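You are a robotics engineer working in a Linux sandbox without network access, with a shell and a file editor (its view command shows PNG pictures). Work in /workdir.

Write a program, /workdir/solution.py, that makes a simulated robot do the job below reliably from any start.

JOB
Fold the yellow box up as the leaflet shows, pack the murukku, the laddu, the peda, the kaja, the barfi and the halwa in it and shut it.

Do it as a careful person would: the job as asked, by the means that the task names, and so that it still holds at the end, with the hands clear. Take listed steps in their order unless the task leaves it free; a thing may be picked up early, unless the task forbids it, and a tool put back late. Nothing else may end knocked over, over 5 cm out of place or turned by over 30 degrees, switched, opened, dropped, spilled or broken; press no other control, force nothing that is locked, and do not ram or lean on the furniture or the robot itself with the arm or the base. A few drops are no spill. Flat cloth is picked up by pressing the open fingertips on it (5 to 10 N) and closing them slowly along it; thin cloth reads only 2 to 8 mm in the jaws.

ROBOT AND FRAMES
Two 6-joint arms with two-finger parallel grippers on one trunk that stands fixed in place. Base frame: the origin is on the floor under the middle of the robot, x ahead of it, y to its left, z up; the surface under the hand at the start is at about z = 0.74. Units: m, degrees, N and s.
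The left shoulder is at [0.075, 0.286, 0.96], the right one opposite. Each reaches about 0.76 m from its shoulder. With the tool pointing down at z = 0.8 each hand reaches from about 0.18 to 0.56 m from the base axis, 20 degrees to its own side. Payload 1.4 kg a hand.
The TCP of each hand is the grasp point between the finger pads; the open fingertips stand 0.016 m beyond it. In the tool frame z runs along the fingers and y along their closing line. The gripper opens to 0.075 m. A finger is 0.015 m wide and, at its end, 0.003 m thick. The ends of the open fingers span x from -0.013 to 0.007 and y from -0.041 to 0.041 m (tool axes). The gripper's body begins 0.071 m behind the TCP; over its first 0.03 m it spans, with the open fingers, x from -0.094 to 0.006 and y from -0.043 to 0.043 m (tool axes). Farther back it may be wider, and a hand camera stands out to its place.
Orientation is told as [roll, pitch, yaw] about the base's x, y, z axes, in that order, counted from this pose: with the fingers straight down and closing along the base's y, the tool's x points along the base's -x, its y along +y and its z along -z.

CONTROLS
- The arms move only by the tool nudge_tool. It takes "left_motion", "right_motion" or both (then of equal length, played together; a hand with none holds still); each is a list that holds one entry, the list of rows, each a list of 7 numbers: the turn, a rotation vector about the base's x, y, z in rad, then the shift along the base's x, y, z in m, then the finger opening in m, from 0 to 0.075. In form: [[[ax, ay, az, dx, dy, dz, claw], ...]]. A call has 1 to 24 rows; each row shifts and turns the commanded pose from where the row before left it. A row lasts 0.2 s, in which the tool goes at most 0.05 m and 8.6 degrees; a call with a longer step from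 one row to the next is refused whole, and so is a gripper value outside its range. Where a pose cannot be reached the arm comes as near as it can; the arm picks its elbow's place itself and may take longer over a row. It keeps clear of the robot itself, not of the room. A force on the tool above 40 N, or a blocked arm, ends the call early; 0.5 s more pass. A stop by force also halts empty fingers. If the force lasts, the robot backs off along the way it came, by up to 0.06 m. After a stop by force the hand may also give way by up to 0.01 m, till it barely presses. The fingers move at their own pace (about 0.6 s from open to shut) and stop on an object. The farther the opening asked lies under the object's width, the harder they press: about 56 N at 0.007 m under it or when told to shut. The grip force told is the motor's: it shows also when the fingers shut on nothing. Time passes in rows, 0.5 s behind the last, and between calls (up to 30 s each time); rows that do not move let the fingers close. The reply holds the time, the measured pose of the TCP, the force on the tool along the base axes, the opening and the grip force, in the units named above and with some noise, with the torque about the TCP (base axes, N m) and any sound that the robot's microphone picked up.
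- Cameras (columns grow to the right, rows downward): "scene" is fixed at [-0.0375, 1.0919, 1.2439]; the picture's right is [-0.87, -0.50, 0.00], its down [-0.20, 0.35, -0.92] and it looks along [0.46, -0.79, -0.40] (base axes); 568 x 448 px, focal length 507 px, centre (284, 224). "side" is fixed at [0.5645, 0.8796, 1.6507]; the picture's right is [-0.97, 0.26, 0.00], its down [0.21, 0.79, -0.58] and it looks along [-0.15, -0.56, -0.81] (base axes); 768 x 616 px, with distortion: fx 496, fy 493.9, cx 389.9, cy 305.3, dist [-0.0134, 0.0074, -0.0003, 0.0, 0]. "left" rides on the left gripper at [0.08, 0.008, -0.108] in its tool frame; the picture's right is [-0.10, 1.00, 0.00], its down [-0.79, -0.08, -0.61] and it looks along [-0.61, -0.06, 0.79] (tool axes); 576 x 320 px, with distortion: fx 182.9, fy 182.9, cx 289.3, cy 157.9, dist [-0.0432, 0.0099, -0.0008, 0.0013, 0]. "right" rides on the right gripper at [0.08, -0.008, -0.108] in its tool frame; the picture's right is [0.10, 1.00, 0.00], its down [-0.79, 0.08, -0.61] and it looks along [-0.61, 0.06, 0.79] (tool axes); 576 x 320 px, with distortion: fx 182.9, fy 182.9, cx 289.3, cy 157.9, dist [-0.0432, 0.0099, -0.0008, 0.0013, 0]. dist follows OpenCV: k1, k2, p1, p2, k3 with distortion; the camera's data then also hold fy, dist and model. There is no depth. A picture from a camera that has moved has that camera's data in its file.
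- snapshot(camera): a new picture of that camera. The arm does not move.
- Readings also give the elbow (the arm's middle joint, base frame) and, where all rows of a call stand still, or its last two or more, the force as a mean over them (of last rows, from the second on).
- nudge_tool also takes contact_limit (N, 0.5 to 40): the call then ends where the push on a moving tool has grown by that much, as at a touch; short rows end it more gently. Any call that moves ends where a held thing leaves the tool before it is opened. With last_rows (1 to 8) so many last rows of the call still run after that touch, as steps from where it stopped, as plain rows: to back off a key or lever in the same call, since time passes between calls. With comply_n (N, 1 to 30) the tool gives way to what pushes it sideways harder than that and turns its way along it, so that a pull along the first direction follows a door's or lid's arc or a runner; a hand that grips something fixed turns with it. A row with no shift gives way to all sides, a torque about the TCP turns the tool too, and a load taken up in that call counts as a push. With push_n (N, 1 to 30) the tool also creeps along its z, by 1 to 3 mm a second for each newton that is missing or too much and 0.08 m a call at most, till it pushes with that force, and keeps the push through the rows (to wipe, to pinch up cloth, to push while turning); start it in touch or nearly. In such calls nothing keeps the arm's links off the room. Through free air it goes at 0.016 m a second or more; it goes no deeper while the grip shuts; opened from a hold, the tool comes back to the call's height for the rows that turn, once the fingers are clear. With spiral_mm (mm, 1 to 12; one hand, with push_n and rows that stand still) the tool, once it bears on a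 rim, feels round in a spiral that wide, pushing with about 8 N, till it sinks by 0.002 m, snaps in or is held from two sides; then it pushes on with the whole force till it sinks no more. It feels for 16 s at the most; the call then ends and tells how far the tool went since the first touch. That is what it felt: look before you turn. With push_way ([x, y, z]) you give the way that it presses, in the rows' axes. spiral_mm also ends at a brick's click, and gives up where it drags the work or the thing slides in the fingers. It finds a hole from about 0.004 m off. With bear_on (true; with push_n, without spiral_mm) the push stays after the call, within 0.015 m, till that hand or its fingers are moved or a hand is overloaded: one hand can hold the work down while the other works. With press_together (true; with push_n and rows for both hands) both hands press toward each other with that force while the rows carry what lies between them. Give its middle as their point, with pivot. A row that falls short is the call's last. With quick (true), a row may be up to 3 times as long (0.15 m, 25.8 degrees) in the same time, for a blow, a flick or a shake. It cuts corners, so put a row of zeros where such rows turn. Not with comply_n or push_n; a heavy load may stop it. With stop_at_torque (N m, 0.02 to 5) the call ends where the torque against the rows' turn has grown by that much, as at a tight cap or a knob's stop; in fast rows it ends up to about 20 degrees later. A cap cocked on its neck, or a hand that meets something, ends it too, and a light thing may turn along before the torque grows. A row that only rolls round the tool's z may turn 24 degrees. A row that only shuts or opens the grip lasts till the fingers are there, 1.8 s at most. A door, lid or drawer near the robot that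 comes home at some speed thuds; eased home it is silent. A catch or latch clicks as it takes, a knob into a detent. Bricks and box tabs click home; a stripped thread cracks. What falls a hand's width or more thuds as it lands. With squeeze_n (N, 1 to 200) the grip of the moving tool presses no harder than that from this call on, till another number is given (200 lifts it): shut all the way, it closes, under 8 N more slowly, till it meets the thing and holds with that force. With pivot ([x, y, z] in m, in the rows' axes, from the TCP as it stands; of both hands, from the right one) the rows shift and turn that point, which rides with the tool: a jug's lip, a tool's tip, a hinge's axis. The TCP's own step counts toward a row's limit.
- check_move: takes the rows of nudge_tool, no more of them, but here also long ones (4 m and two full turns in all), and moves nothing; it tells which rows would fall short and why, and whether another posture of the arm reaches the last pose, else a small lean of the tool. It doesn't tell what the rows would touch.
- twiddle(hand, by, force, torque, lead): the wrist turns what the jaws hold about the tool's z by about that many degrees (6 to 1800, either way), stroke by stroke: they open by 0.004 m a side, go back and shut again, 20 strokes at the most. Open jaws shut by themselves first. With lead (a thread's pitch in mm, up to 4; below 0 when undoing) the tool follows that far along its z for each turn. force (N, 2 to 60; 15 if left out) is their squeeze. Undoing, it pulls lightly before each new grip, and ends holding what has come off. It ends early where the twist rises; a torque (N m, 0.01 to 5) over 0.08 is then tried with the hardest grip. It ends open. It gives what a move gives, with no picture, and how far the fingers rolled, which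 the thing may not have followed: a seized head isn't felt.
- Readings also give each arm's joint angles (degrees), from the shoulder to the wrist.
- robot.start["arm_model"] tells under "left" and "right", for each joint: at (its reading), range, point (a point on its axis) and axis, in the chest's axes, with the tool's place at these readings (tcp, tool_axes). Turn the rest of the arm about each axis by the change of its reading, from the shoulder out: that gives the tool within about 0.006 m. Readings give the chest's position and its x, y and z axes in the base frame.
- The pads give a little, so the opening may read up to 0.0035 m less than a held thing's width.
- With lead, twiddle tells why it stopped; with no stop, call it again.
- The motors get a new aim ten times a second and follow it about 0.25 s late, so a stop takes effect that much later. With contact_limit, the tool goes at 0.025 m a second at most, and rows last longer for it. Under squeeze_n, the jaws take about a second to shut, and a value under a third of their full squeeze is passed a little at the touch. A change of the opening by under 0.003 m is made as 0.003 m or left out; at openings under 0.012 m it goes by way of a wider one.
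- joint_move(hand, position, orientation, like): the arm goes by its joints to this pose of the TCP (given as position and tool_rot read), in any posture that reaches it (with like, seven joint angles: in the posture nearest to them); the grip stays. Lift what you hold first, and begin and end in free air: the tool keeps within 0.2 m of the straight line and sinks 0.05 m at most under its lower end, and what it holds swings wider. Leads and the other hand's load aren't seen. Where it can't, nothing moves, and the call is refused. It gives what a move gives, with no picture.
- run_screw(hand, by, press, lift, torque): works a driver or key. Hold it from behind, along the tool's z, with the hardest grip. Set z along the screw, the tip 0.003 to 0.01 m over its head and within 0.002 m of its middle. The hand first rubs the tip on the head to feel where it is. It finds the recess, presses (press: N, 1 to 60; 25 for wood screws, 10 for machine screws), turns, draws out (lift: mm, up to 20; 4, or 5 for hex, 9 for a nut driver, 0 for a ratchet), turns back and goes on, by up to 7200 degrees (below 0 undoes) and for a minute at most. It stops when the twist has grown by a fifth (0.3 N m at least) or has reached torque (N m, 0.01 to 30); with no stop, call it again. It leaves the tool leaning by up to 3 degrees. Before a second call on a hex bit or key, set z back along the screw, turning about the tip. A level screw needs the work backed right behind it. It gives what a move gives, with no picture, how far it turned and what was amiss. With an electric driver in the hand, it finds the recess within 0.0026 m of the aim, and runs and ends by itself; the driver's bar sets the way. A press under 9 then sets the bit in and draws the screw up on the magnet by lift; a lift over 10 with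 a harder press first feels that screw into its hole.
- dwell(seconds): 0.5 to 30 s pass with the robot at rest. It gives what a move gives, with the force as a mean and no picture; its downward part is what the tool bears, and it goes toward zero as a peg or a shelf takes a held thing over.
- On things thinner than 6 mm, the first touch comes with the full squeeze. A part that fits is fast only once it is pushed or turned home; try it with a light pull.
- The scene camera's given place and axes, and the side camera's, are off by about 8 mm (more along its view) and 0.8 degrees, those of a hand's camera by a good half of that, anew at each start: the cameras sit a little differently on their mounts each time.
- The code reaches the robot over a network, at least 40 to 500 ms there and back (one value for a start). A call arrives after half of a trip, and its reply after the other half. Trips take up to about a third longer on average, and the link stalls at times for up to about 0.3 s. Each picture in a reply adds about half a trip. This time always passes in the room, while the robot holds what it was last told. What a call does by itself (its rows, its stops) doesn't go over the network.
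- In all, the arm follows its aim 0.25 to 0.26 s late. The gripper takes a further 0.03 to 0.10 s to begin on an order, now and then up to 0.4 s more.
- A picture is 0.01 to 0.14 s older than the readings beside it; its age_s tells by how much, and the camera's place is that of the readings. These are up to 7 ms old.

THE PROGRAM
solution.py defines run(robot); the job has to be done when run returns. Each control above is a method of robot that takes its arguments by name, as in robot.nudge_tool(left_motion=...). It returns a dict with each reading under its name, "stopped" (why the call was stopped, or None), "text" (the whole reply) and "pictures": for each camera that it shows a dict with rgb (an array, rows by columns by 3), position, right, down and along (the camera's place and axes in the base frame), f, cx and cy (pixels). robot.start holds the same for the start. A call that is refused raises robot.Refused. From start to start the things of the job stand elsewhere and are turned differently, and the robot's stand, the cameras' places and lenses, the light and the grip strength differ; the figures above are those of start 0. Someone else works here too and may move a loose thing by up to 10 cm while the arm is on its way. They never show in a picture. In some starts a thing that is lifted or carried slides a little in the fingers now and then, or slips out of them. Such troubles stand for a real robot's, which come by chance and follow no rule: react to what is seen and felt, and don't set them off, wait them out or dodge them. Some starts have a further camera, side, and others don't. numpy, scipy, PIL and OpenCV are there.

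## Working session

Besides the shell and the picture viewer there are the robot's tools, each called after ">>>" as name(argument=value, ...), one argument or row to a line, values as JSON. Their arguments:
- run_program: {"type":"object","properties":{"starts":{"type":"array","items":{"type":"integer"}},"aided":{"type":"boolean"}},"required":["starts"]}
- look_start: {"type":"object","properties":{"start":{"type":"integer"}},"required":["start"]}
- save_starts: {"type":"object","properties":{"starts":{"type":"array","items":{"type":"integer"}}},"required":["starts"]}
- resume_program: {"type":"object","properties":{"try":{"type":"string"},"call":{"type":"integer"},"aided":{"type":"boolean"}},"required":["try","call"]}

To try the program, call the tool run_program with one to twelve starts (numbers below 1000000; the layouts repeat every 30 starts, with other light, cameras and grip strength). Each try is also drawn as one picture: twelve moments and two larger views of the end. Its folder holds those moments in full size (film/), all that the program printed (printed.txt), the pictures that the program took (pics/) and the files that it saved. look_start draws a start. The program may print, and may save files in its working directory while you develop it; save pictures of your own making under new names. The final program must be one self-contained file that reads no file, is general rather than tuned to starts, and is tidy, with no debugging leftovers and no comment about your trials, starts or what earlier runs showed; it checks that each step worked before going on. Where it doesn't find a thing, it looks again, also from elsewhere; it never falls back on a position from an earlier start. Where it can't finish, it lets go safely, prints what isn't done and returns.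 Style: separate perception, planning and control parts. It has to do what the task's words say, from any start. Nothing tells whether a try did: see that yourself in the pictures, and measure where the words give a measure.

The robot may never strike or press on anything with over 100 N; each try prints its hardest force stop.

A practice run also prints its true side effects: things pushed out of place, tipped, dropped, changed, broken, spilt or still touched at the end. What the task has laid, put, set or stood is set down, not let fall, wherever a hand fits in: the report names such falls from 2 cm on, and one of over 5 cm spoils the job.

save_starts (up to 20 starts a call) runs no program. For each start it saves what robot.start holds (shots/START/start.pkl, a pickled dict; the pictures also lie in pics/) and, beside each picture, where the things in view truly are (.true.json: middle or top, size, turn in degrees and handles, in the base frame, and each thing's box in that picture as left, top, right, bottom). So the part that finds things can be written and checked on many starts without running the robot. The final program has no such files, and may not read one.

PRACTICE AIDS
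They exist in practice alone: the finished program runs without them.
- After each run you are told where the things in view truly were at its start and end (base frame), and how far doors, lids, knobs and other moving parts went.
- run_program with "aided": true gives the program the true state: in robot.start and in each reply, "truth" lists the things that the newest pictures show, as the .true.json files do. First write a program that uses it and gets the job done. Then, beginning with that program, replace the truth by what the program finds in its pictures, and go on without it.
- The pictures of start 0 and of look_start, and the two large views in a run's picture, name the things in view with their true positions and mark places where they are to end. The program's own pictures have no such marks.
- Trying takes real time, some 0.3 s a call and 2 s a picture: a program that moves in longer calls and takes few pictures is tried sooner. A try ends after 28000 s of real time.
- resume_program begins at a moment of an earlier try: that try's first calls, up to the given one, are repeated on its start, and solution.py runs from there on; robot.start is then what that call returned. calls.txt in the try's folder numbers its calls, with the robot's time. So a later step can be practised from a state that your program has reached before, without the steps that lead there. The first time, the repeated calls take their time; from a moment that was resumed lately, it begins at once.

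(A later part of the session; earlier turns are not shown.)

```bash
cd /workdir; cat tools/dry.py | cut -c1-220
```

```text
"""dry run against a perfect fake robot: dry.py start..."""
import sys,os,pickle,glob,time
os.environ['OMP_NUM_THREADS']=os.environ['OPENBLAS_NUM_THREADS']='1'
sys.path.insert(0,'/workdir/tools'); from rect import truth
for f in sorted(glob.glob('/workdir/src/[a-e]_*.py'))+['/workdir/dev/devtools.py']: exec(compile(open(f).read(),f,'exec'))
class Fake:
    Refused=RuntimeError
    def __init__(f,s): f.start=pickle.load(open(f'/workdir/shots/{s}/start.pkl','rb')); f.s=s; f.t=0
    def nudge_tool(f,**kw):
        f.t+=.5+.2*len((kw.get('left_motion') or kw.get('right_motion'))[0]); return {'stopped':None,'t':f.t,'fake':1,'heard':'click click'*(kw['squeeze_n']==50)}
    def joint_move(f,**kw): return {'stopped':None,'t':f.t,'fake':1,'text':''}
    dwell=joint_move
_read=Hand.read
def rd(h,r):
    if 'fake' in r: h.q=h.aim; h.opening=max(h.grip,getattr(h,'thing',0))
    else: _read(h,r)
Hand.read=rd; Hand.learn_drag=lambda h:None; Hand.pose=Hand.goal
DevRig.view=lambda s,h,r=None:None
_pick,_put=pick,put
def pick(rig,h,p): h.thing=.035; _pick(rig,h,p)
def put(rig,h,p): _put(rig,h,p); h.thing=0
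find_sweets=lambda v,b,t,known:{n:(1,p) for n,p in known.items()}
class DryJob(DevJob):
    def survey(s):
        T=truth(s.rig.robot.r.s); b=T['yellow box']; box=Box(shift(*b['centre'][:2],.74)@turn(Z,b['yaw']+90))
        S=[n for n in SWEETS if n in T]; t=T.get('pink tray'); G={n:((k//2-1)*.085,.045-.09*(k%2)) for k,n in enumerate(SWEETS)}
        tray=shift(*t['centre'][:2],.74)@turn(Z,wrap(t['yaw']+90,180)) if t else shift(*np.mean([np.array(T[n]['centre'][:2])-G[n] for n in S],0),.74)
        s.loose={n:shift(*T[n]['centre'][:2],TRAY_Z)@turn(Z,T[n].get('yaw',90)) if n in T else tray@shift(*G[n],.004)@turn(Z,90) for n in SWEETS}
        g=globals(); g['find_blank']=lambda v,b:(box,1.); g['find_tray']=lambda v:tray; g['find_leaflet']=lambda v,b:(tray[0,3]+.04,tray[1,3]+.52)
        g['find_box']=lambda v,b,d:(b,1.0); g['box_has_moved']=lambda v,b:False; Job.survey(s)
    def judge(s,v,f): s.frame=f.pose; s.rig.robot.say('LOOK',fmt(xyw(f.pose))); return f
    judge_glance=judge_sweets=lambda s,v:None
    save=lambda s:None
if __name__=='__main__':
    for s in map(int,sys.argv[1:]):
        os.makedirs(f'/tmp/dry/{s}',exist_ok=True); os.chdir(f'/tmp/dry/{s}'); t=time.time(); F=Fake(s); job=whole(F,cls=DryJob,upto=int(os.environ.get('U',99))); L=open('log.txt').read().splitlines()
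        print(s,'calls',job.rig.robot.n,'t',round(F.t),'cpu',round(time.time()-t),' '.join(dict.fromkeys(l[5:] for l in L if l.startswith('LOOK'))),flush=True)
```

>>> run_program(
  starts=[31,40,48,50,54,51,56,38,35,37,33,41],
  aided=true,
)

```text
start 31: the program ran to its end; ended at 1206 s after 577 calls; force stops 0; side effects: none; picture: runs/076_start31/film.png
truly, at the start (base frame, m): yellow box middle [0.296, 0.237, 0.741], turned -68.0 degrees; murukku middle [0.344, 0.005, 0.753], turned -105.0 degrees; yellow box inside top [0.298, 0.238, 0.743], turned -68.0 degrees; laddu middle [0.344, -0.085, 0.761], turned -98.0 degrees; peda middle [0.43, 0.005, 0.753], turned -91.0 degrees; kaja middle [0.43, -0.085, 0.753], turned -84.0 degrees; barfi middle [0.516, 0.005, 0.753], turned -77.0 degrees; halwa middle [0.516, -0.085, 0.754], turned -70.0 degrees; yellow box right side middle [0.341, 0.123, 0.741], turned to 0.0 degrees (shut 90.0, open 0.0); yellow box right back ear middle [0.445, 0.165, 0.741], turned to 0.0 degrees (shut 90.0, open 0.0); yellow box back wall middle [0.401, 0.278, 0.741], turned to -0.0 degrees (shut 90.0, open 0.0); dishcloth middle [0.356, -0.347, 0.759], its own corners [[0.314, -0.324, 0.741], [0.311, -0.403, 0.747], [0.453, -0.394, 0.742], [0.5, -0.272, 0.741]], 27% lying open; yellow box right front ear middle [0.237, 0.082, 0.741], turned to -0.0 degrees (shut 90.0, open 0.0); yellow box front wall middle [0.192, 0.196, 0.741], turned to -0.0 degrees (shut 90.0, open 0.0); yellow box right lid wing middle [0.545, 0.215, 0.741], turned to 0.0 degrees (shut 90.0, open 0.0); yellow box wall top middle [0.165, 0.185, 0.741], turned to -0.0 degrees (shut 90.0, open 0.0)
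truly, at the end (base frame, m): yellow box middle [0.317, 0.186, 0.741], turned -91.0 degrees; murukku middle [0.362, 0.184, 0.752], turned -76.0 degrees; yellow box inside top [0.319, 0.186, 0.743], turned -91.0 degrees; laddu middle [0.286, 0.188, 0.76], turned -68.0 degrees; peda middle [0.286, 0.238, 0.752], turned -83.0 degrees; kaja middle [0.362, 0.128, 0.752], turned -65.0 degrees; barfi middle [0.36, 0.237, 0.752], turned -40.0 degrees; halwa middle [0.289, 0.131, 0.753], turned -33.0 degrees; yellow box left side middle [0.319, 0.283, 0.767], turned to 90.0 degrees (shut 90.0, open 0.0); yellow box left lid wing middle [0.321, 0.279, 0.769], turned to 88.0 degrees (shut 90.0, open 0.0); dishcloth middle [0.356, -0.347, 0.759], its own corners [[0.314, -0.324, 0.741], [0.311, -0.403, 0.747], [0.453, -0.394, 0.742], [0.5, -0.272, 0.741]], 27% lying open; yellow box left front ear middle [0.235, 0.255, 0.767], turned to 89.6 degrees (shut 90.0, open 0.0); yellow box left back ear middle [0.402, 0.253, 0.767], turned to 90.0 degrees (shut 90.0, open 0.0); yellow box lid middle [0.322, 0.186, 0.789], turned to 92.0 degrees (shut 90.0, open 0.0); yellow box wall top middle [0.234, 0.188, 0.793], turned to 81.0 degrees (shut 90.0, open 0.0); yellow box inner wall middle [0.238, 0.188, 0.768], turned to 98.1 degrees (shut 90.0, open 0.0)
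truly, parts that move: yellow box right side turns from 90 (shut) to 0 (open) degrees: 0 at the start, 0 to 158.8 on the way, 90 at the end; yellow box right back ear turns from 90 (shut) to 0 (open) degrees: 0 at the start, -70.3 to 158.5 on the way, 90.4 at the end; yellow box back wall turns from 90 (shut) to 0 (open) degrees: -0 at the start, -0 to 90.5 on the way, 90.3 at the end; yellow box right front ear turns from 90 (shut) to 0 (open) degrees: -0 at the start, -70.4 to 157.7 on the way, 89.6 at the end; yellow box front wall turns from 90 (shut) to 0 (open) degrees: -0 at the start, -0 to 90.5 on the way, 89.5 at the end; yellow box right lid wing turns from 90 (shut) to 0 (open) degrees: 0 at the start, 0 to 107 on the way, 88 at the end; yellow box wall top turns from 90 (shut) to 0 (open) degrees: -0 at the start, -0 to 97.3 on the way, 81 at the end; yellow box left side turns from 90 (shut) to 0 (open) degrees: 0 at the start, 0 to 160.4 on the way, 90 at the end
Trying again: the box is not where it was

start 40: the program ran to its end; ended at 1243 s after 529 calls; force stops 0; side effects: none; picture: runs/076_start40/film.png
truly, at the start (base frame, m): yellow box middle [0.34, 0.229, 0.741], turned -77.0 degrees; murukku middle [0.342, 0.001, 0.753], turned -99.0 degrees; yellow box inside top [0.341, 0.229, 0.743], turned -77.0 degrees; laddu middle [0.351, -0.089, 0.761], turned -92.0 degrees; peda middle [0.427, 0.009, 0.753], turned -85.0 degrees; kaja middle [0.436, -0.08, 0.753], turned -78.0 degrees; barfi middle [0.513, 0.018, 0.753], turned -71.0 degrees; halwa middle [0.522, -0.072, 0.754], turned -64.0 degrees; yellow box right side middle [0.366, 0.11, 0.741], turned to 0.0 degrees (shut 90.0, open 0.0); yellow box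 right back ear middle [0.475, 0.134, 0.741], turned to 0.0 degrees (shut 90.0, open 0.0); yellow box back wall middle [0.449, 0.253, 0.741], turned to -0.0 degrees (shut 90.0, open 0.0); dishcloth middle [0.356, -0.347, 0.759], its own corners [[0.314, -0.324, 0.741], [0.311, -0.403, 0.747], [0.453, -0.394, 0.742], [0.5, -0.272, 0.741]], 27% lying open; yellow box right front ear middle [0.256, 0.085, 0.741], turned to -0.0 degrees (shut 90.0, open 0.0); yellow box front wall middle [0.23, 0.204, 0.741], turned to -0.0 degrees (shut 90.0, open 0.0); yellow box wall top middle [0.202, 0.198, 0.741], turned to -0.0 degrees (shut 90.0, open 0.0); yellow box inner wall middle [0.174, 0.192, 0.741], turned to -0.0 degrees (shut 90.0, open 0.0)
truly, at the end (base frame, m): yellow box middle [0.334, 0.206, 0.741], turned -92.0 degrees; murukku middle [0.305, 0.208, 0.752], turned -69.0 degrees; yellow box inside top [0.336, 0.206, 0.743], turned -92.0 degrees; laddu middle [0.351, -0.089, 0.761], turned -92.0 degrees; peda middle [0.375, 0.2, 0.752], turned -41.0 degrees; kaja middle [0.372, 0.15, 0.752], turned -61.0 degrees; barfi middle [0.379, 0.255, 0.752], turned -43.0 degrees; halwa middle [0.304, 0.154, 0.753], turned -27.0 degrees; yellow box left lid wing middle [0.34, 0.299, 0.769], turned to 87.9 degrees (shut 90.0, open 0.0); yellow box left side middle [0.338, 0.303, 0.767], turned to 89.5 degrees (shut 90.0, open 0.0); dishcloth middle [0.356, -0.347, 0.759], its own corners [[0.314, -0.324, 0.741], [0.311, -0.403, 0.747], [0.453, -0.394, 0.742], [0.5, -0.272, 0.741]], 27% lying open; yellow box left front ear middle [0.253, 0.276, 0.767], turned to 89.6 degrees (shut 90.0, open 0.0); yellow box wall top middle [0.251, 0.209, 0.793], turned to 81.1 degrees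 (shut 90.0, open 0.0); yellow box lid middle [0.339, 0.206, 0.789], turned to 91.9 degrees (shut 90.0, open 0.0); yellow box left back ear middle [0.42, 0.271, 0.767], turned to 89.9 degrees (shut 90.0, open 0.0); yellow box inner wall middle [0.255, 0.209, 0.768], turned to 98.0 degrees (shut 90.0, open 0.0)
truly, parts that move: yellow box right side turns from 90 (shut) to 0 (open) degrees: 0 at the start, 0 to 154.5 on the way, 89.5 at the end; yellow box right back ear turns from 90 (shut) to 0 (open) degrees: 0 at the start, -27.9 to 158.3 on the way, 91.4 at the end; yellow box back wall turns from 90 (shut) to 0 (open) degrees: -0 at the start, -0 to 90.5 on the way, 90.4 at the end; yellow box right front ear turns from 90 (shut) to 0 (open) degrees: -0 at the start, -56.6 to 163 on the way, 89.6 at the end; yellow box front wall turns from 90 (shut) to 0 (open) degrees: -0 at the start, -0 to 90.5 on the way, 89.5 at the end; yellow box wall top turns from 90 (shut) to 0 (open) degrees: -0 at the start, -0 to 97.7 on the way, 81.1 at the end; yellow box inner wall turns from 90 (shut) to 0 (open) degrees: -0 at the start, -0 to 104.3 on the way, 98 at the end; yellow box left side turns from 90 (shut) to 0 (open) degrees: 0 at the start, 0 to 158.6 on the way, 89.5 at the end
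Trying again: row 13 (row 13: the arm would meet the other arm; short by 0.009 m and 0.0 degrees)
Trying again: the box is not where it was

start 48: the program ran to its end; ended at 416 s after 211 calls; force stops 0; side effects: none; picture: runs/076_start48/film.png
truly, at the start (base frame, m): yellow box middle [0.414, 0.252, 0.741], turned -95.0 degrees; murukku middle [0.414, 0.005, 0.753], turned -107.0 degrees; yellow box inside top [0.416, 0.252, 0.743], turned -95.0 degrees; laddu middle [0.41, -0.085, 0.761], turned -100.0 degrees; peda middle [0.5, 0.001, 0.753], turned -93.0 degrees; kaja middle [0.496, -0.089, 0.753], turned -86.0 degrees; barfi middle [0.585, -0.002, 0.753], turned -79.0 degrees; halwa middle [0.582, -0.092, 0.754], turned -72.0 degrees; yellow box front wall middle [0.302, 0.262, 0.741], turned to -0.0 degrees (shut 90.0, open 0.0); yellow box wall top middle [0.273, 0.265, 0.741], turned to -0.0 degrees (shut 90.0, open 0.0); yellow box right front ear middle [0.291, 0.141, 0.741], turned to -0.0 degrees (shut 90.0, open 0.0); yellow box inner wall middle [0.245, 0.268, 0.741], turned to -0.0 degrees (shut 90.0, open 0.0); yellow box right side middle [0.403, 0.13, 0.741], turned to 0.0 degrees (shut 90.0, open 0.0); dishcloth middle [0.406, -0.346, 0.759], its own corners [[0.365, -0.324, 0.741], [0.361, -0.403, 0.747], [0.503, -0.394, 0.742], [0.55, -0.271, 0.741]], 27% lying open; yellow box left front ear middle [0.313, 0.384, 0.741], turned to -0.0 degrees (shut 90.0, open 0.0); yellow box left side middle [0.425, 0.373, 0.741], turned to 0.0 degrees (shut 90.0, open 0.0)
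truly, at the end (base frame, m): yellow box middle [0.366, 0.254, 0.742], turned -91.0 degrees; murukku middle [0.414, 0.005, 0.753], turned -107.0 degrees; yellow box inside top [0.368, 0.254, 0.743], turned -91.0 degrees; laddu middle [0.41, -0.085, 0.761], turned -100.0 degrees; peda middle [0.5, 0.001, 0.753], turned -93.0 degrees; kaja middle [0.496, -0.089, 0.753], turned -86.0 degrees; barfi middle [0.585, -0.002, 0.753], turned -79.0 degrees; halwa middle [0.582, -0.092, 0.754], turned -72.0 degrees; yellow box left front ear middle [0.256, 0.378, 0.742], turned to 0.2 degrees (shut 90.0, open 0.0); yellow box left side middle [0.369, 0.376, 0.742], turned to 0.0 degrees (shut 90.0, open 0.0); dishcloth middle [0.406, -0.346, 0.759], its own corners [[0.365, -0.324, 0.741], [0.361, -0.403, 0.747], [0.503, -0.394, 0.742], [0.55, -0.271, 0.741]], 27% lying open; yellow box front wall middle [0.254, 0.256, 0.742], turned to 0.0 degrees (shut 90.0, open 0.0); yellow box wall top middle [0.225, 0.257, 0.742], turned to -0.0 degrees (shut 90.0, open 0.0); yellow box inner wall middle [0.196, 0.257, 0.742], turned to -0.0 degrees (shut 90.0, open 0.0); yellow box left back ear middle [0.48, 0.373, 0.742], turned to 0.3 degrees (shut 90.0, open 0.0); yellow box right side middle [0.364, 0.159, 0.767], turned to 94.9 degrees (shut 90.0, open 0.0)
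truly, parts that move: yellow box front wall turns from 90 (shut) to 0 (open) degrees: -0 at the start, -0 to -0 on the way, 0 at the end; yellow box wall top turns from 90 (shut) to 0 (open) degrees: -0 at the start, -0 to -0 on the way, -0 at the end; yellow box right front ear turns from 90 (shut) to 0 (open) degrees: -0 at the start, -76.6 to -0 on the way, -42.6 at the end; yellow box inner wall turns from 90 (shut) to 0 (open) degrees: -0 at the start, -0 to -0 on the way, -0 at the end; yellow box right side turns from 90 (shut) to 0 (open) degrees: 0 at the start, 0 to 160.3 on the way, 94.9 at the end; yellow box left front ear turns from 90 (shut) to 0 (open) degrees: -0 at the start, -0 to 0.2 on the way, 0.2 at the end; yellow box left side turns from 90 (shut) to 0 (open) degrees: 0 at the start, 0 to 11.4 on the way, 0 at the end; yellow box back wall turns from 90 (shut) to 0 (open) degrees: -0 at the start, -0 to -0 on the way, 0 at the end
GAVE UP raise the left side it did not work, though tried again and again

start 50: the program ran to its end; ended at 1663 s after 779 calls; force stops 1, the hardest at 40 N; side effects: none; picture: runs/076_start50/film.png
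truly, at the start (base frame, m): yellow box middle [0.348, 0.247, 0.741], turned -88.0 degrees; murukku middle [0.395, -0.01, 0.753], turned -96.0 degrees; yellow box inside top [0.349, 0.247, 0.743], turned -88.0 degrees; laddu middle [0.409, -0.098, 0.761], turned -89.0 degrees; peda middle [0.48, 0.004, 0.753], turned -82.0 degrees; kaja middle [0.494, -0.085, 0.753], turned -75.0 degrees; barfi middle [0.565, 0.018, 0.753], turned -68.0 degrees; halwa middle [0.579, -0.071, 0.754], turned -61.0 degrees; yellow box right side middle [0.352, 0.125, 0.741], turned to 0.0 degrees (shut 90.0, open 0.0); yellow box front wall middle [0.235, 0.244, 0.741], turned to -0.0 degrees (shut 90.0, open 0.0); yellow box back wall middle [0.46, 0.251, 0.741], turned to -0.0 degrees (shut 90.0, open 0.0); yellow box right front ear middle [0.239, 0.122, 0.741], turned to -0.0 degrees (shut 90.0, open 0.0); yellow box right back ear middle [0.463, 0.129, 0.741], turned to 0.0 degrees (shut 90.0, open 0.0); yellow box wall top middle [0.207, 0.243, 0.741], turned to -0.0 degrees (shut 90.0, open 0.0); yellow box inner wall middle [0.178, 0.242, 0.741], turned to -0.0 degrees (shut 90.0, open 0.0); yellow box left side middle [0.344, 0.369, 0.741], turned to 0.0 degrees (shut 90.0, open 0.0)
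truly, at the end (base frame, m): yellow box middle [0.298, 0.219, 0.741], turned -94.0 degrees; murukku middle [0.266, 0.276, 0.752], turned -50.0 degrees; yellow box inside top [0.299, 0.219, 0.743], turned -94.0 degrees; laddu middle [0.251, 0.17, 0.76], turned -70.0 degrees; peda middle [0.338, 0.27, 0.752], turned -62.0 degrees; kaja middle [0.342, 0.162, 0.752], turned -66.0 degrees; barfi middle [0.341, 0.22, 0.752], turned -35.0 degrees; halwa middle [0.26, 0.225, 0.753], turned 9.0 degrees; yellow box left lid wing middle [0.307, 0.311, 0.774], turned to 88.3 degrees (shut 90.0, open 0.0); yellow box left side middle [0.304, 0.315, 0.767], turned to 91.5 degrees (shut 90.0, open 0.0); yellow box left front ear middle [0.219, 0.291, 0.766], turned to 89.6 degrees (shut 90.0, open 0.0); yellow box lid middle [0.305, 0.219, 0.794], turned to 91.5 degrees (shut 90.0, open 0.0); yellow box left back ear middle [0.385, 0.281, 0.766], turned to 89.5 degrees (shut 90.0, open 0.0); dishcloth middle [0.406, -0.347, 0.759], its own corners [[0.364, -0.324, 0.741], [0.361, -0.403, 0.747], [0.503, -0.394, 0.742], [0.55, -0.272, 0.741]], 27% lying open; yellow box lid flap middle [0.203, 0.225, 0.799], turned to -8.2 degrees (shut 90.0, open 0.0); yellow box wall top middle [0.214, 0.224, 0.793], turned to 81.6 degrees (shut 90.0, open 0.0)
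truly, parts that move: yellow box right side turns from 90 (shut) to 0 (open) degrees: 0 at the start, 0 to 156.5 on the way, 91.4 at the end; yellow box front wall turns from 90 (shut) to 0 (open) degrees: -0 at the start, -0 to 90.5 on the way, 89.5 at the end; yellow box back wall turns from 90 (shut) to 0 (open) degrees: -0 at the start, -0.1 to 90.5 on the way, 87.4 at the end; yellow box right front ear turns from 90 (shut) to 0 (open) degrees: -0 at the start, -62.8 to 155 on the way, 89.6 at the end; yellow box right back ear turns from 90 (shut) to 0 (open) degrees: 0 at the start, -62.8 to 154.3 on the way, 89.5 at the end; yellow box wall top turns from 90 (shut) to 0 (open) degrees: -0 at the start, -0.4 to 97.6 on the way, 81.6 at the end; yellow box inner wall turns from 90 (shut) to 0 (open) degrees: -0 at the start, -0.3 to 108.2 on the way, 97.5 at the end; yellow box left side turns from 90 (shut) to 0 (open) degrees: 0 at the start, 0 to 158.2 on the way, 91.5 at the end
Trying again: the box does not come to lie where the hands have room
Trying again: the front wall still lies flat, or an ear has come undone
Trying again: stopped in row 16 (right hand): the force on the tool passed its limit at 40 N (the readings are from after the stop); the commanded pose is now the measured one
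GAVE UP tuck the flap in it did not work, though tried again and again

start 54: the program ran to its end; ended at 381 s after 180 calls; force stops 0; side effects: none; picture: runs/076_start54/film.png
truly, at the start (base frame, m): yellow box middle [0.305, 0.247, 0.741], turned -80.0 degrees; murukku middle [0.362, 0.005, 0.753], turned -104.0 degrees; yellow box inside top [0.306, 0.248, 0.743], turned -80.0 degrees; laddu middle [0.363, -0.085, 0.761], turned -97.0 degrees; peda middle [0.448, 0.005, 0.753], turned -90.0 degrees; kaja middle [0.449, -0.085, 0.753], turned -83.0 degrees; barfi middle [0.534, 0.006, 0.753], turned -76.0 degrees; halwa middle [0.535, -0.084, 0.754], turned -69.0 degrees; yellow box right side middle [0.326, 0.127, 0.741], turned to 0.0 degrees (shut 90.0, open 0.0); yellow box right back ear middle [0.436, 0.146, 0.741], turned to 0.0 degrees (shut 90.0, open 0.0); yellow box back wall middle [0.415, 0.267, 0.741], turned to -0.0 degrees (shut 90.0, open 0.0); yellow box right front ear middle [0.215, 0.108, 0.741], turned to -0.0 degrees (shut 90.0, open 0.0); yellow box front wall middle [0.194, 0.228, 0.741], turned to -0.0 degrees (shut 90.0, open 0.0); pink tray middle [0.449, -0.04, 0.747], turned -89.0 degrees; yellow box wall top middle [0.166, 0.223, 0.741], turned to -0.0 degrees (shut 90.0, open 0.0); yellow box right lid wing middle [0.543, 0.176, 0.741], turned to 0.0 degrees (shut 90.0, open 0.0)
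truly, at the end (base frame, m): yellow box middle [0.376, 0.235, 0.742], turned -90.0 degrees; murukku middle [0.362, 0.005, 0.753], turned -104.0 degrees; yellow box inside top [0.377, 0.235, 0.743], turned -90.0 degrees; laddu middle [0.363, -0.085, 0.761], turned -97.0 degrees; peda middle [0.448, 0.005, 0.753], turned -90.0 degrees; kaja middle [0.449, -0.085, 0.753], turned -83.0 degrees; barfi middle [0.534, 0.006, 0.753], turned -76.0 degrees; halwa middle [0.535, -0.084, 0.754], turned -69.0 degrees; dishcloth middle [0.356, -0.347, 0.759], its own corners [[0.314, -0.324, 0.741], [0.311, -0.403, 0.747], [0.453, -0.394, 0.742], [0.5, -0.272, 0.741]], 27% lying open; yellow box left front ear middle [0.263, 0.357, 0.742], turned to 0.0 degrees (shut 90.0, open 0.0); yellow box left side middle [0.376, 0.357, 0.742], turned to 0.0 degrees (shut 90.0, open 0.0); yellow box front wall middle [0.263, 0.235, 0.742], turned to 0.0 degrees (shut 90.0, open 0.0); yellow box wall top middle [0.235, 0.235, 0.742], turned to -0.0 degrees (shut 90.0, open 0.0); yellow box inner wall middle [0.206, 0.235, 0.742], turned to -0.0 degrees (shut 90.0, open 0.0); yellow box left back ear middle [0.488, 0.357, 0.742], turned to 0.0 degrees (shut 90.0, open 0.0); yellow box back wall middle [0.488, 0.235, 0.741], turned to -0.0 degrees (shut 90.0, open 0.0)
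truly, parts that move: yellow box right side turns from 90 (shut) to 0 (open) degrees: 0 at the start, 0 to 4.6 on the way, 0.7 at the end; yellow box right back ear turns from 90 (shut) to 0 (open) degrees: 0 at the start, 0 to 0 on the way, 0 at the end; yellow box back wall turns from 90 (shut) to 0 (open) degrees: -0 at the start, -0 to -0 on the way, -0 at the end; yellow box right front ear turns from 90 (shut) to 0 (open) degrees: -0 at the start, -0 to 0.1 on the way, 0.1 at the end; yellow box front wall turns from 90 (shut) to 0 (open) degrees: -0 at the start, -0 to -0 on the way, 0 at the end; yellow box wall top turns from 90 (shut) to 0 (open) degrees: -0 at the start, -0 to -0 on the way, -0 at the end; yellow box right lid wing turns from 90 (shut) to 0 (open) degrees: 0 at the start, 0 to 0 on the way, 0 at the end; yellow box left side turns from 90 (shut) to 0 (open) degrees: 0 at the start, 0 to 0 on the way, 0 at the end
Trying again: stopped in row 23 (right hand): the arm was blocked (hand on something outside); the commanded pose is now the measured one
Trying again: stopped in row 23 (right hand): the arm was blocked (hand on something outside); the commanded pose is now the measured one
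Trying again: stopped in row 23 (right hand): the arm was blocked (hand on something outside); the commanded pose is now the measured one
Trying again: stopped in row 23 (right hand): the arm was blocked (hand on something outside); the commanded pose is now the measured one
Trying again: stopped in row 23 (right hand): the arm was blocked (hand on something outside); the commanded pose is now the measured one
GAVE UP raise the right side it did not work, though tried again and again

start 51: the program ran to its end; ended at 1419 s after 580 calls; force stops 0; side effects: none; picture: runs/076_start51/film.png
truly, at the start (base frame, m): yellow box middle [0.395, 0.086, 0.741], turned -68.0 degrees; murukku middle [0.444, -0.145, 0.753], turned -105.0 degrees; yellow box inside top [0.397, 0.087, 0.743], turned -68.0 degrees; laddu middle [0.444, -0.235, 0.761], turned -98.0 degrees; peda middle [0.53, -0.145, 0.753], turned -91.0 degrees; kaja middle [0.53, -0.235, 0.753], turned -84.0 degrees; barfi middle [0.616, -0.145, 0.753], turned -77.0 degrees; halwa middle [0.616, -0.235, 0.754], turned -70.0 degrees; yellow box front wall middle [0.292, 0.043, 0.741], turned to -0.0 degrees (shut 90.0, open 0.0); yellow box wall top middle [0.265, 0.033, 0.741], turned to -0.0 degrees (shut 90.0, open 0.0); yellow box inner wall middle [0.239, 0.022, 0.741], turned to -0.0 degrees (shut 90.0, open 0.0); yellow box left front ear middle [0.245, 0.156, 0.741], turned to -0.0 degrees (shut 90.0, open 0.0); yellow box right front ear middle [0.338, -0.069, 0.741], turned to -0.0 degrees (shut 90.0, open 0.0); yellow box left side middle [0.349, 0.199, 0.741], turned to 0.0 degrees (shut 90.0, open 0.0); yellow box right side middle [0.442, -0.027, 0.741], turned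 to 0.0 degrees (shut 90.0, open 0.0); yellow box back wall middle [0.499, 0.129, 0.741], turned to -0.0 degrees (shut 90.0, open 0.0)
truly, at the end (base frame, m): yellow box middle [0.319, 0.055, 0.741], turned -94.0 degrees; murukku middle [0.281, 0.01, 0.752], turned -54.0 degrees; yellow box inside top [0.321, 0.055, 0.743], turned -94.0 degrees; laddu middle [0.283, 0.063, 0.76], turned -51.0 degrees; peda middle [0.362, 0.051, 0.752], turned -60.0 degrees; kaja middle [0.356, -0.005, 0.752], turned -75.0 degrees; barfi middle [0.365, 0.109, 0.752], turned -46.0 degrees; halwa middle [0.294, 0.116, 0.753], turned 3.0 degrees; dishcloth middle [0.456, -0.496, 0.759], its own corners [[0.415, -0.474, 0.741], [0.411, -0.553, 0.747], [0.553, -0.544, 0.742], [0.6, -0.421, 0.741]], 27% lying open; yellow box left side middle [0.326, 0.151, 0.767], turned to 90.6 degrees (shut 90.0, open 0.0); yellow box left lid wing middle [0.33, 0.147, 0.769], turned to 88.0 degrees (shut 90.0, open 0.0); yellow box left front ear middle [0.241, 0.128, 0.767], turned to 89.6 degrees (shut 90.0, open 0.0); yellow box left back ear middle [0.407, 0.116, 0.767], turned to 89.5 degrees (shut 90.0, open 0.0); yellow box wall top middle [0.236, 0.062, 0.793], turned to 80.1 degrees (shut 90.0, open 0.0); yellow box lid middle [0.326, 0.055, 0.789], turned to 94.2 degrees (shut 90.0, open 0.0); yellow box inner wall middle [0.24, 0.061, 0.769], turned to 99.0 degrees (shut 90.0, open 0.0)
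truly, parts that move: yellow box front wall turns from 90 (shut) to 0 (open) degrees: -0 at the start, -0 to 90.8 on the way, 89.5 at the end; yellow box wall top turns from 90 (shut) to 0 (open) degrees: -0 at the start, -0 to 97.9 on the way, 80.1 at the end; yellow box inner wall turns from 90 (shut) to 0 (open) degrees: -0 at the start, -0 to 107.5 on the way, 99 at the end; yellow box left front ear turns from 90 (shut) to 0 (open) degrees: -0 at the start, -68.8 to 172 on the way, 89.6 at the end; yellow box right front ear turns from 90 (shut) to 0 (open) degrees: -0 at the start, -71.4 to 172 on the way, 89.6 at the end; yellow box left side turns from 90 (shut) to 0 (open) degrees: 0 at the start, 0 to 158.3 on the way, 90.6 at the end; yellow box right side turns from 90 (shut) to 0 (open) degrees: 0 at the start, 0 to 159 on the way, 90.7 at the end; yellow box back wall turns from 90 (shut) to 0 (open) degrees: -0 at the start, -1.9 to 90.5 on the way, 88 at the end
Trying again: the box is not where it was

start 56: the program ran to its end; ended at 1126 s after 492 calls; force stops 0; side effects: none; picture: runs/076_start56/film.png
truly, at the start (base frame, m): yellow box middle [0.408, 0.092, 0.741], turned -79.0 degrees; murukku middle [0.394, -0.145, 0.753], turned -105.0 degrees; yellow box inside top [0.409, 0.092, 0.743], turned -79.0 degrees; laddu middle [0.394, -0.235, 0.761], turned -98.0 degrees; peda middle [0.48, -0.145, 0.753], turned -91.0 degrees; kaja middle [0.48, -0.235, 0.753], turned -84.0 degrees; barfi middle [0.566, -0.145, 0.753], turned -77.0 degrees; halwa middle [0.566, -0.235, 0.754], turned -70.0 degrees; yellow box wall top middle [0.269, 0.066, 0.741], turned to -0.0 degrees (shut 90.0, open 0.0); yellow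 box inner wall middle [0.241, 0.061, 0.741], turned to -0.0 degrees (shut 90.0, open 0.0); yellow box front wall middle [0.297, 0.071, 0.741], turned to -0.0 degrees (shut 90.0, open 0.0); yellow box right front ear middle [0.32, -0.049, 0.741], turned to -0.0 degrees (shut 90.0, open 0.0); yellow box left front ear middle [0.274, 0.191, 0.741], turned to -0.0 degrees (shut 90.0, open 0.0); yellow box right side middle [0.43, -0.028, 0.741], turned to 0.0 degrees (shut 90.0, open 0.0); pink tray middle [0.48, -0.19, 0.747], turned -90.0 degrees; yellow box left side middle [0.385, 0.212, 0.741], turned to 0.0 degrees (shut 90.0, open 0.0)
truly, at the end (base frame, m): yellow box middle [0.324, 0.043, 0.741], turned -97.0 degrees; murukku middle [0.292, 0.049, 0.752], turned -81.0 degrees; yellow box inside top [0.326, 0.043, 0.743], turned -97.0 degrees; peda middle [0.299, 0.1, 0.752], turned -52.0 degrees; kaja middle [0.355, -0.013, 0.752], turned -93.0 degrees; barfi middle [0.374, 0.091, 0.752], turned -47.0 degrees; halwa middle [0.364, 0.037, 0.753], turned -32.0 degrees; dishcloth middle [0.406, -0.497, 0.759], its own corners [[0.364, -0.474, 0.741], [0.361, -0.553, 0.747], [0.503, -0.544, 0.742], [0.55, -0.422, 0.741]], 27% lying open; yellow box left side middle [0.337, 0.138, 0.767], turned to 90.9 degrees (shut 90.0, open 0.0); yellow box left lid wing middle [0.341, 0.134, 0.769], turned to 88.1 degrees (shut 90.0, open 0.0); yellow box left front ear middle [0.25, 0.12, 0.767], turned to 89.6 degrees (shut 90.0, open 0.0); pink tray middle [0.48, -0.19, 0.747], turned -90.0 degrees; yellow box left back ear middle [0.416, 0.099, 0.767], turned to 89.5 degrees (shut 90.0, open 0.0); yellow box wall top middle [0.242, 0.054, 0.793], turned to 80.9 degrees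 (shut 90.0, open 0.0); yellow box right side middle [0.312, -0.053, 0.767], turned to 90.0 degrees (shut 90.0, open 0.0); yellow box right lid wing middle [0.317, -0.049, 0.769], turned to 88.0 degrees (shut 90.0, open 0.0)
truly, parts that move: yellow box wall top turns from 90 (shut) to 0 (open) degrees: -0 at the start, -0 to 97.6 on the way, 80.9 at the end; yellow box inner wall turns from 90 (shut) to 0 (open) degrees: -0 at the start, -0 to 108.5 on the way, 98.2 at the end; yellow box front wall turns from 90 (shut) to 0 (open) degrees: -0 at the start, -0 to 90.6 on the way, 89.5 at the end; yellow box right front ear turns from 90 (shut) to 0 (open) degrees: -0 at the start, -71.1 to 156.8 on the way, 89.6 at the end; yellow box left front ear turns from 90 (shut) to 0 (open) degrees: -0 at the start, -66.3 to 172 on the way, 89.6 at the end; yellow box right side turns from 90 (shut) to 0 (open) degrees: 0 at the start, 0 to 158.9 on the way, 90 at the end; yellow box left side turns from 90 (shut) to 0 (open) degrees: 0 at the start, 0 to 157.7 on the way, 90.9 at the end; yellow box left back ear turns from 90 (shut) to 0 (open) degrees: 0 at the start, -66.3 to 157.4 on the way, 89.5 at the end

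start 38: the program ran to its end; ended at 1203 s after 495 calls; force stops 0; side effects: none; picture: runs/076_start38/film.png
truly, at the start (base frame, m): yellow box middle [0.361, 0.054, 0.741], turned -96.0 degrees; murukku middle [0.359, -0.191, 0.753], turned -108.0 degrees; yellow box inside top [0.362, 0.054, 0.743], turned -96.0 degrees; laddu middle [0.354, -0.28, 0.761], turned -101.0 degrees; peda middle [0.445, -0.196, 0.753], turned -94.0 degrees; kaja middle [0.44, -0.285, 0.753], turned -87.0 degrees; barfi middle [0.531, -0.201, 0.753], turned -80.0 degrees; halwa middle [0.526, -0.29, 0.754], turned -73.0 degrees; yellow box right front ear middle [0.236, -0.055, 0.741], turned to -0.0 degrees (shut 90.0, open 0.0); yellow box front wall middle [0.249, 0.066, 0.741], turned to -0.0 degrees (shut 90.0, open 0.0); yellow box wall top middle [0.22, 0.069, 0.741], turned to -0.0 degrees (shut 90.0, open 0.0); yellow box right side middle [0.348, -0.067, 0.741], turned to 0.0 degrees (shut 90.0, open 0.0); yellow box inner wall middle [0.192, 0.072, 0.741], turned to -0.0 degrees (shut 90.0, open 0.0); pink tray middle [0.443, -0.241, 0.747], turned -93.0 degrees; yellow box left front ear middle [0.262, 0.188, 0.741], turned to -0.0 degrees (shut 90.0, open 0.0); yellow box right back ear middle [0.459, -0.079, 0.741], turned to 0.0 degrees (shut 90.0, open 0.0)
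truly, at the end (base frame, m): yellow box middle [0.323, 0.019, 0.741], turned -90.0 degrees; murukku middle [0.292, 0.025, 0.752], turned -76.0 degrees; yellow box inside top [0.325, 0.019, 0.743], turned -90.0 degrees; laddu middle [0.294, -0.033, 0.76], turned -59.0 degrees; peda middle [0.295, 0.08, 0.752], turned -49.0 degrees; kaja middle [0.366, -0.033, 0.752], turned -74.0 degrees; barfi middle [0.362, 0.073, 0.752], turned -45.0 degrees; halwa middle [0.362, 0.021, 0.753], turned -31.0 degrees; dishcloth middle [0.356, -0.547, 0.759], its own corners [[0.314, -0.524, 0.741], [0.311, -0.603, 0.747], [0.453, -0.594, 0.742], [0.5, -0.472, 0.741]], 27% lying open; pink tray middle [0.443, -0.241, 0.747], turned -93.0 degrees; yellow box left side middle [0.323, 0.115, 0.767], turned to 90.7 degrees (shut 90.0, open 0.0); yellow box left lid wing middle [0.327, 0.112, 0.769], turned to 88.1 degrees (shut 90.0, open 0.0); yellow box left front ear middle [0.24, 0.086, 0.767], turned to 89.6 degrees (shut 90.0, open 0.0); yellow box right side middle [0.323, -0.077, 0.767], turned to 90.6 degrees (shut 90.0, open 0.0); yellow box right lid wing middle [0.327, -0.074, 0.769], turned to 88.0 degrees (shut 90.0, open 0.0); yellow box left back ear middle [0.407, 0.087, 0.767], turned to 89.6 degrees (shut 90.0, open 0.0)
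truly, parts that move: yellow box right front ear turns from 90 (shut) to 0 (open) degrees: -0 at the start, -69.7 to 157 on the way, 89.6 at the end; yellow box front wall turns from 90 (shut) to 0 (open) degrees: -0 at the start, -0 to 90.7 on the way, 89.5 at the end; yellow box wall top turns from 90 (shut) to 0 (open) degrees: -0 at the start, -0 to 95.7 on the way, 79.5 at the end; yellow box right side turns from 90 (shut) to 0 (open) degrees: 0 at the start, 0 to 158.4 on the way, 90.6 at the end; yellow box inner wall turns from 90 (shut) to 0 (open) degrees: -0 at the start, -0 to 108.1 on the way, 99.5 at the end; yellow box left front ear turns from 90 (shut) to 0 (open) degrees: -0 at the start, -63.4 to 165.2 on the way, 89.6 at the end; yellow box right back ear turns from 90 (shut) to 0 (open) degrees: 0 at the start, -69.7 to 158.7 on the way, 89.5 at the end; yellow box left side turns from 90 (shut) to 0 (open) degrees: 0 at the start, 0 to 157 on the way, 90.7 at the end
Trying again: the peda is not in the fingers

start 35: the program ran to its end; ended at 1137 s after 514 calls; force stops 0; side effects: none; picture: runs/076_start35/film.png
truly, at the start (base frame, m): yellow box middle [0.417, 0.126, 0.741], turned -90.0 degrees; murukku middle [0.394, -0.095, 0.753], turned -105.0 degrees; yellow box inside top [0.419, 0.126, 0.743], turned -90.0 degrees; laddu middle [0.394, -0.185, 0.761], turned -98.0 degrees; peda middle [0.48, -0.095, 0.753], turned -91.0 degrees; kaja middle [0.48, -0.185, 0.753], turned -84.0 degrees; barfi middle [0.566, -0.095, 0.753], turned -77.0 degrees; halwa middle [0.566, -0.185, 0.754], turned -70.0 degrees; yellow box front wall middle [0.305, 0.125, 0.741], turned to -0.0 degrees (shut 90.0,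 open 0.0); yellow box wall top middle [0.276, 0.125, 0.741], turned to -0.0 degrees (shut 90.0, open 0.0); yellow box inner wall middle [0.247, 0.125, 0.741], turned to -0.0 degrees (shut 90.0, open 0.0); yellow box right front ear middle [0.305, 0.003, 0.741], turned to -0.0 degrees (shut 90.0, open 0.0); yellow box right side middle [0.418, 0.004, 0.741], turned to 0.0 degrees (shut 90.0, open 0.0); dishcloth middle [0.406, -0.447, 0.759], its own corners [[0.364, -0.424, 0.741], [0.361, -0.503, 0.747], [0.503, -0.494, 0.742], [0.55, -0.372, 0.741]], 27% lying open; yellow box left front ear middle [0.304, 0.247, 0.741], turned to -0.0 degrees (shut 90.0, open 0.0); yellow box left side middle [0.416, 0.248, 0.741], turned to 0.0 degrees (shut 90.0, open 0.0)
truly, at the end (base frame, m): yellow box middle [0.325, 0.091, 0.741], turned -92.0 degrees; murukku middle [0.287, 0.097, 0.752], turned -118.0 degrees; yellow box inside top [0.327, 0.091, 0.743], turned -92.0 degrees; laddu middle [0.289, 0.042, 0.76], turned -63.0 degrees; peda middle [0.29, 0.149, 0.752], turned -54.0 degrees; kaja middle [0.365, 0.036, 0.752], turned -56.0 degrees; barfi middle [0.367, 0.144, 0.752], turned -46.0 degrees; halwa middle [0.366, 0.092, 0.753], turned -32.0 degrees; dishcloth middle [0.406, -0.447, 0.759], its own corners [[0.364, -0.424, 0.741], [0.361, -0.503, 0.747], [0.503, -0.494, 0.742], [0.55, -0.372, 0.741]], 27% lying open; yellow box left side middle [0.329, 0.188, 0.767], turned to 90.4 degrees (shut 90.0, open 0.0); yellow box left lid wing middle [0.332, 0.184, 0.769], turned to 88.0 degrees (shut 90.0, open 0.0); yellow box left front ear middle [0.245, 0.162, 0.767], turned to 89.6 degrees (shut 90.0, open 0.0); yellow box left back ear middle [0.411, 0.156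, 0.767], turned to 89.6 degrees (shut 90.0, open 0.0); yellow box wall top middle [0.242, 0.095, 0.793], turned to 81.9 degrees (shut 90.0, open 0.0); yellow box lid middle [0.33, 0.091, 0.789], turned to 92.6 degrees (shut 90.0, open 0.0); yellow box inner wall middle [0.246, 0.095, 0.768], turned to 97.2 degrees (shut 90.0, open 0.0)
truly, parts that move: yellow box front wall turns from 90 (shut) to 0 (open) degrees: -0 at the start, -0 to 90.5 on the way, 89.5 at the end; yellow box wall top turns from 90 (shut) to 0 (open) degrees: -0 at the start, -0 to 97.5 on the way, 81.9 at the end; yellow box inner wall turns from 90 (shut) to 0 (open) degrees: -0 at the start, -0 to 108.8 on the way, 97.2 at the end; yellow box right front ear turns from 90 (shut) to 0 (open) degrees: -0 at the start, -73.9 to 159.8 on the way, 89.6 at the end; yellow box right side turns from 90 (shut) to 0 (open) degrees: 0 at the start, 0 to 159.7 on the way, 90.5 at the end; yellow box left front ear turns from 90 (shut) to 0 (open) degrees: -0 at the start, -57.7 to 164.2 on the way, 89.6 at the end; yellow box left side turns from 90 (shut) to 0 (open) degrees: 0 at the start, 0 to 155 on the way, 90.4 at the end; yellow box left back ear turns from 90 (shut) to 0 (open) degrees: 0 at the start, -57.6 to 162.1 on the way, 89.6 at the end

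start 37: the program ran to its end; ended at 1400 s after 569 calls; force stops 0; side effects: none; picture: runs/076_start37/film.png
truly, at the start (base frame, m): yellow box middle [0.421, 0.207, 0.741], turned -91.0 degrees; murukku middle [0.394, -0.045, 0.753], turned -105.0 degrees; yellow box inside top [0.423, 0.207, 0.743], turned -91.0 degrees; laddu middle [0.394, -0.135, 0.761], turned -98.0 degrees; peda middle [0.48, -0.045, 0.753], turned -91.0 degrees; kaja middle [0.48, -0.135, 0.753], turned -84.0 degrees; barfi middle [0.566, -0.045, 0.753], turned -77.0 degrees; halwa middle [0.566, -0.135, 0.754], turned -70.0 degrees; yellow box front wall middle [0.309, 0.21, 0.741], turned to -0.0 degrees (shut 90.0, open 0.0); yellow box wall top middle [0.28, 0.21, 0.741], turned to -0.0 degrees (shut 90.0, open 0.0); yellow box right front ear middle [0.306, 0.088, 0.741], turned to -0.0 degrees (shut 90.0, open 0.0); yellow box right side middle [0.418, 0.085, 0.741], turned to 0.0 degrees (shut 90.0, open 0.0); yellow box inner wall middle [0.252, 0.211, 0.741], turned to -0.0 degrees (shut 90.0, open 0.0); yellow box left front ear middle [0.312, 0.332, 0.741], turned to -0.0 degrees (shut 90.0, open 0.0); yellow box left side middle [0.424, 0.329, 0.741], turned to 0.0 degrees (shut 90.0, open 0.0); dishcloth middle [0.406, -0.396, 0.759], its own corners [[0.365, -0.374, 0.741], [0.361, -0.453, 0.747], [0.503, -0.444, 0.742], [0.55, -0.321, 0.741]], 27% lying open
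truly, at the end (base frame, m): yellow box middle [0.316, 0.143, 0.741], turned -94.0 degrees; murukku middle [0.283, 0.147, 0.752], turned -91.0 degrees; yellow box inside top [0.318, 0.143, 0.743], turned -94.0 degrees; laddu middle [0.274, 0.094, 0.76], turned -65.0 degrees; peda middle [0.28, 0.202, 0.752], turned -60.0 degrees; kaja middle [0.351, 0.087, 0.752], turned -57.0 degrees; barfi middle [0.357, 0.201, 0.752], turned -51.0 degrees; halwa middle [0.355, 0.142, 0.753], turned -33.0 degrees; dishcloth middle [0.406, -0.396, 0.759], its own corners [[0.365, -0.374, 0.741], [0.361, -0.453, 0.747], [0.503, -0.444, 0.742], [0.55, -0.321, 0.741]], 27% lying open; yellow box left side middle [0.322, 0.239, 0.767], turned to 91.0 degrees (shut 90.0, open 0.0); yellow box left lid wing middle [0.326, 0.236, 0.769], turned to 88.1 degrees (shut 90.0, open 0.0); yellow box left front ear middle [0.237, 0.215, 0.767], turned to 89.6 degrees (shut 90.0, open 0.0); yellow box left back ear middle [0.403, 0.205, 0.766], turned to 89.5 degrees (shut 90.0, open 0.0); yellow box wall top middle [0.233, 0.149, 0.793], turned to 81.0 degrees (shut 90.0, open 0.0); yellow box lid middle [0.323, 0.143, 0.789], turned to 94.6 degrees (shut 90.0, open 0.0); yellow box inner wall middle [0.236, 0.148, 0.768], turned to 98.1 degrees (shut 90.0, open 0.0)
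truly, parts that move: yellow box front wall turns from 90 (shut) to 0 (open) degrees: -0 at the start, -3 to 90.6 on the way, 89.5 at the end; yellow box wall top turns from 90 (shut) to 0 (open) degrees: -0 at the start, -0 to 98.9 on the way, 81 at the end; yellow box right front ear turns from 90 (shut) to 0 (open) degrees: -0 at the start, -73.3 to 171.8 on the way, 89.6 at the end; yellow box right side turns from 90 (shut) to 0 (open) degrees: 0 at the start, 0 to 159.6 on the way, 91 at the end; yellow box inner wall turns from 90 (shut) to 0 (open) degrees: -0 at the start, -0 to 112.2 on the way, 98.1 at the end; yellow box left front ear turns from 90 (shut) to 0 (open) degrees: -0 at the start, -76.4 to 167.6 on the way, 89.6 at the end; yellow box left side turns from 90 (shut) to 0 (open) degrees: 0 at the start, 0 to 160.3 on the way, 91 at the end; yellow box back wall turns from 90 (shut) to 0 (open) degrees: -0 at the start, -0 to 90.5 on the way, 87.5 at the end

start 33: the program ran to its end; ended at 1132 s after 530 calls; force stops 0; side effects: none; picture: runs/076_start33/film.png
truly, at the start (base frame, m): yellow box middle [0.392, 0.191, 0.741], turned -76.0 degrees; murukku middle [0.463, -0.043, 0.753], turned -106.0 degrees; yellow box inside top [0.394, 0.191, 0.743], turned -76.0 degrees; laddu middle [0.461, -0.133, 0.761], turned -99.0 degrees; peda middle [0.549, -0.045, 0.753], turned -92.0 degrees; kaja middle [0.547, -0.135, 0.753], turned -85.0 degrees; barfi middle [0.635, -0.046, 0.753], turned -78.0 degrees; halwa middle [0.633, -0.136, 0.754], turned -71.0 degrees; yellow box front wall middle [0.283, 0.163, 0.741], turned to -0.0 degrees (shut 90.0, open 0.0); yellow box left side middle [0.362, 0.309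, 0.741], turned to 0.0 degrees (shut 90.0, open 0.0); yellow box wall top middle [0.255, 0.156, 0.741], turned to -0.0 degrees (shut 90.0, open 0.0); yellow box back wall middle [0.501, 0.218, 0.741], turned to -0.0 degrees (shut 90.0, open 0.0); yellow box left front ear middle [0.253, 0.281, 0.741], turned to -0.0 degrees (shut 90.0, open 0.0); yellow box right side middle [0.422, 0.072, 0.741], turned to 0.0 degrees (shut 90.0, open 0.0); yellow box inner wall middle [0.228, 0.149, 0.741], turned to -0.0 degrees (shut 90.0, open 0.0); yellow box left back ear middle [0.47, 0.337, 0.741], turned to 0.0 degrees (shut 90.0, open 0.0)
truly, at the end (base frame, m): yellow box middle [0.31, 0.153, 0.741], turned -96.0 degrees; murukku middle [0.28, 0.211, 0.752], turned -76.0 degrees; yellow box inside top [0.312, 0.153, 0.743], turned -96.0 degrees; laddu middle [0.266, 0.104, 0.76], turned -64.0 degrees; peda middle [0.357, 0.203, 0.752], turned -64.0 degrees; kaja middle [0.343, 0.094, 0.752], turned -73.0 degrees; barfi middle [0.281, 0.161, 0.752], turned -5.0 degrees; halwa middle [0.349, 0.153, 0.753], turned -32.0 degrees; yellow box left side middle [0.32, 0.249, 0.767], turned to 90.4 degrees (shut 90.0, open 0.0); yellow box left lid wing middle [0.322, 0.245, 0.769], turned to 88.0 degrees (shut 90.0, open 0.0); yellow box left front ear middle [0.234, 0.228, 0.767], turned to 89.6 degrees (shut 90.0, open 0.0); dishcloth middle [0.456, -0.396, 0.759], its own corners [[0.415, -0.374, 0.741], [0.411, -0.453, 0.747], [0.553, -0.444, 0.742], [0.6, -0.321, 0.741]], 27% lying open; yellow box wall top middle [0.227, 0.162, 0.793], turned to 80.5 degrees (shut 90.0, open 0.0); yellow box left back ear middle [0.4, 0.213, 0.767], turned to 89.8 degrees (shut 90.0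, open 0.0); yellow box lid middle [0.315, 0.153, 0.789], turned to 92.0 degrees (shut 90.0, open 0.0); yellow box inner wall middle [0.231, 0.161, 0.769], turned to 98.6 degrees (shut 90.0, open 0.0)
truly, parts that move: yellow box front wall turns from 90 (shut) to 0 (open) degrees: -0 at the start, -0 to 90.5 on the way, 89.5 at the end; yellow box left side turns from 90 (shut) to 0 (open) degrees: 0 at the start, 0 to 157.1 on the way, 90.4 at the end; yellow box wall top turns from 90 (shut) to 0 (open) degrees: -0 at the start, -0.1 to 97.6 on the way, 80.5 at the end; yellow box back wall turns from 90 (shut) to 0 (open) degrees: -0 at the start, -0.1 to 90.5 on the way, 90.3 at the end; yellow box left front ear turns from 90 (shut) to 0 (open) degrees: -0 at the start, -63.8 to 166.8 on the way, 89.6 at the end; yellow box right side turns from 90 (shut) to 0 (open) degrees: 0 at the start, 0 to 158.6 on the way, 90 at the end; yellow box inner wall turns from 90 (shut) to 0 (open) degrees: -0 at the start, -0 to 109.3 on the way, 98.6 at the end; yellow box left back ear turns from 90 (shut) to 0 (open) degrees: 0 at the start, -63.8 to 159.7 on the way, 89.8 at the end

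start 41: the program ran to its end; ended at 1181 s after 552 calls; force stops 0; side effects: none; picture: runs/076_start41/film.png
truly, at the start (base frame, m): yellow box middle [0.33, 0.158, 0.741], turned -74.0 degrees; murukku middle [0.344, -0.095, 0.753], turned -105.0 degrees; yellow box inside top [0.332, 0.158, 0.743], turned -74.0 degrees; laddu middle [0.344, -0.185, 0.761], turned -98.0 degrees; peda middle [0.43, -0.095, 0.753], turned -91.0 degrees; kaja middle [0.43, -0.185, 0.753], turned -84.0 degrees; barfi middle [0.516, -0.095, 0.753], turned -77.0 degrees; halwa middle [0.516, -0.185, 0.754], turned -70.0 degrees; yellow box front wall middle [0.222, 0.127, 0.741], turned to -0.0 degrees (shut 90.0, open 0.0); yellow box right side middle [0.364, 0.04, 0.741], turned to 0.0 degrees (shut 90.0, open 0.0); yellow box wall top middle [0.194, 0.119, 0.741], turned to -0.0 degrees (shut 90.0, open 0.0); yellow box right front ear middle [0.255, 0.009, 0.741], turned to -0.0 degrees (shut 90.0, open 0.0); yellow box back wall middle [0.438, 0.189, 0.741], turned to -0.0 degrees (shut 90.0, open 0.0); yellow box inner wall middle [0.167, 0.111, 0.741], turned to -0.0 degrees (shut 90.0, open 0.0); yellow box left side middle [0.296, 0.275, 0.741], turned to 0.0 degrees (shut 90.0, open 0.0); yellow box left front ear middle [0.188, 0.244, 0.741], turned to -0.0 degrees (shut 90.0, open 0.0)
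truly, at the end (base frame, m): yellow box middle [0.32, 0.096, 0.741], turned -92.0 degrees; murukku middle [0.359, 0.097, 0.752], turned -90.0 degrees; yellow box inside top [0.322, 0.096, 0.743], turned -92.0 degrees; laddu middle [0.282, 0.046, 0.76], turned -66.0 degrees; peda middle [0.357, 0.156, 0.752], turned -67.0 degrees; barfi middle [0.291, 0.154, 0.752], turned -66.0 degrees; halwa middle [0.283, 0.102, 0.753], turned -27.0 degrees; dishcloth middle [0.356, -0.447, 0.759], its own corners [[0.314, -0.424, 0.741], [0.311, -0.503, 0.747], [0.453, -0.494, 0.742], [0.5, -0.372, 0.741]], 27% lying open; yellow box left side middle [0.323, 0.193, 0.767], turned to 90.7 degrees (shut 90.0, open 0.0); yellow box left lid wing middle [0.327, 0.189, 0.769], turned to 88.0 degrees (shut 90.0, open 0.0); yellow box left front ear middle [0.239, 0.166, 0.767], turned to 89.6 degrees (shut 90.0, open 0.0); yellow box left back ear middle [0.406, 0.161, 0.767], turned to 89.5 degrees (shut 90.0, open 0.0); yellow box wall top middle [0.237, 0.099, 0.793], turned to 80.9 degrees (shut 90.0, open 0.0); yellow box lid middle [0.326, 0.096, 0.789], turned to 94.0 degrees (shut 90.0, open 0.0); yellow box inner wall middle [0.24, 0.099, 0.768], turned to 98.2 degrees (shut 90.0, open 0.0); yellow box front wall middle [0.233, 0.1, 0.767], turned to 89.5 degrees (shut 90.0, open 0.0)
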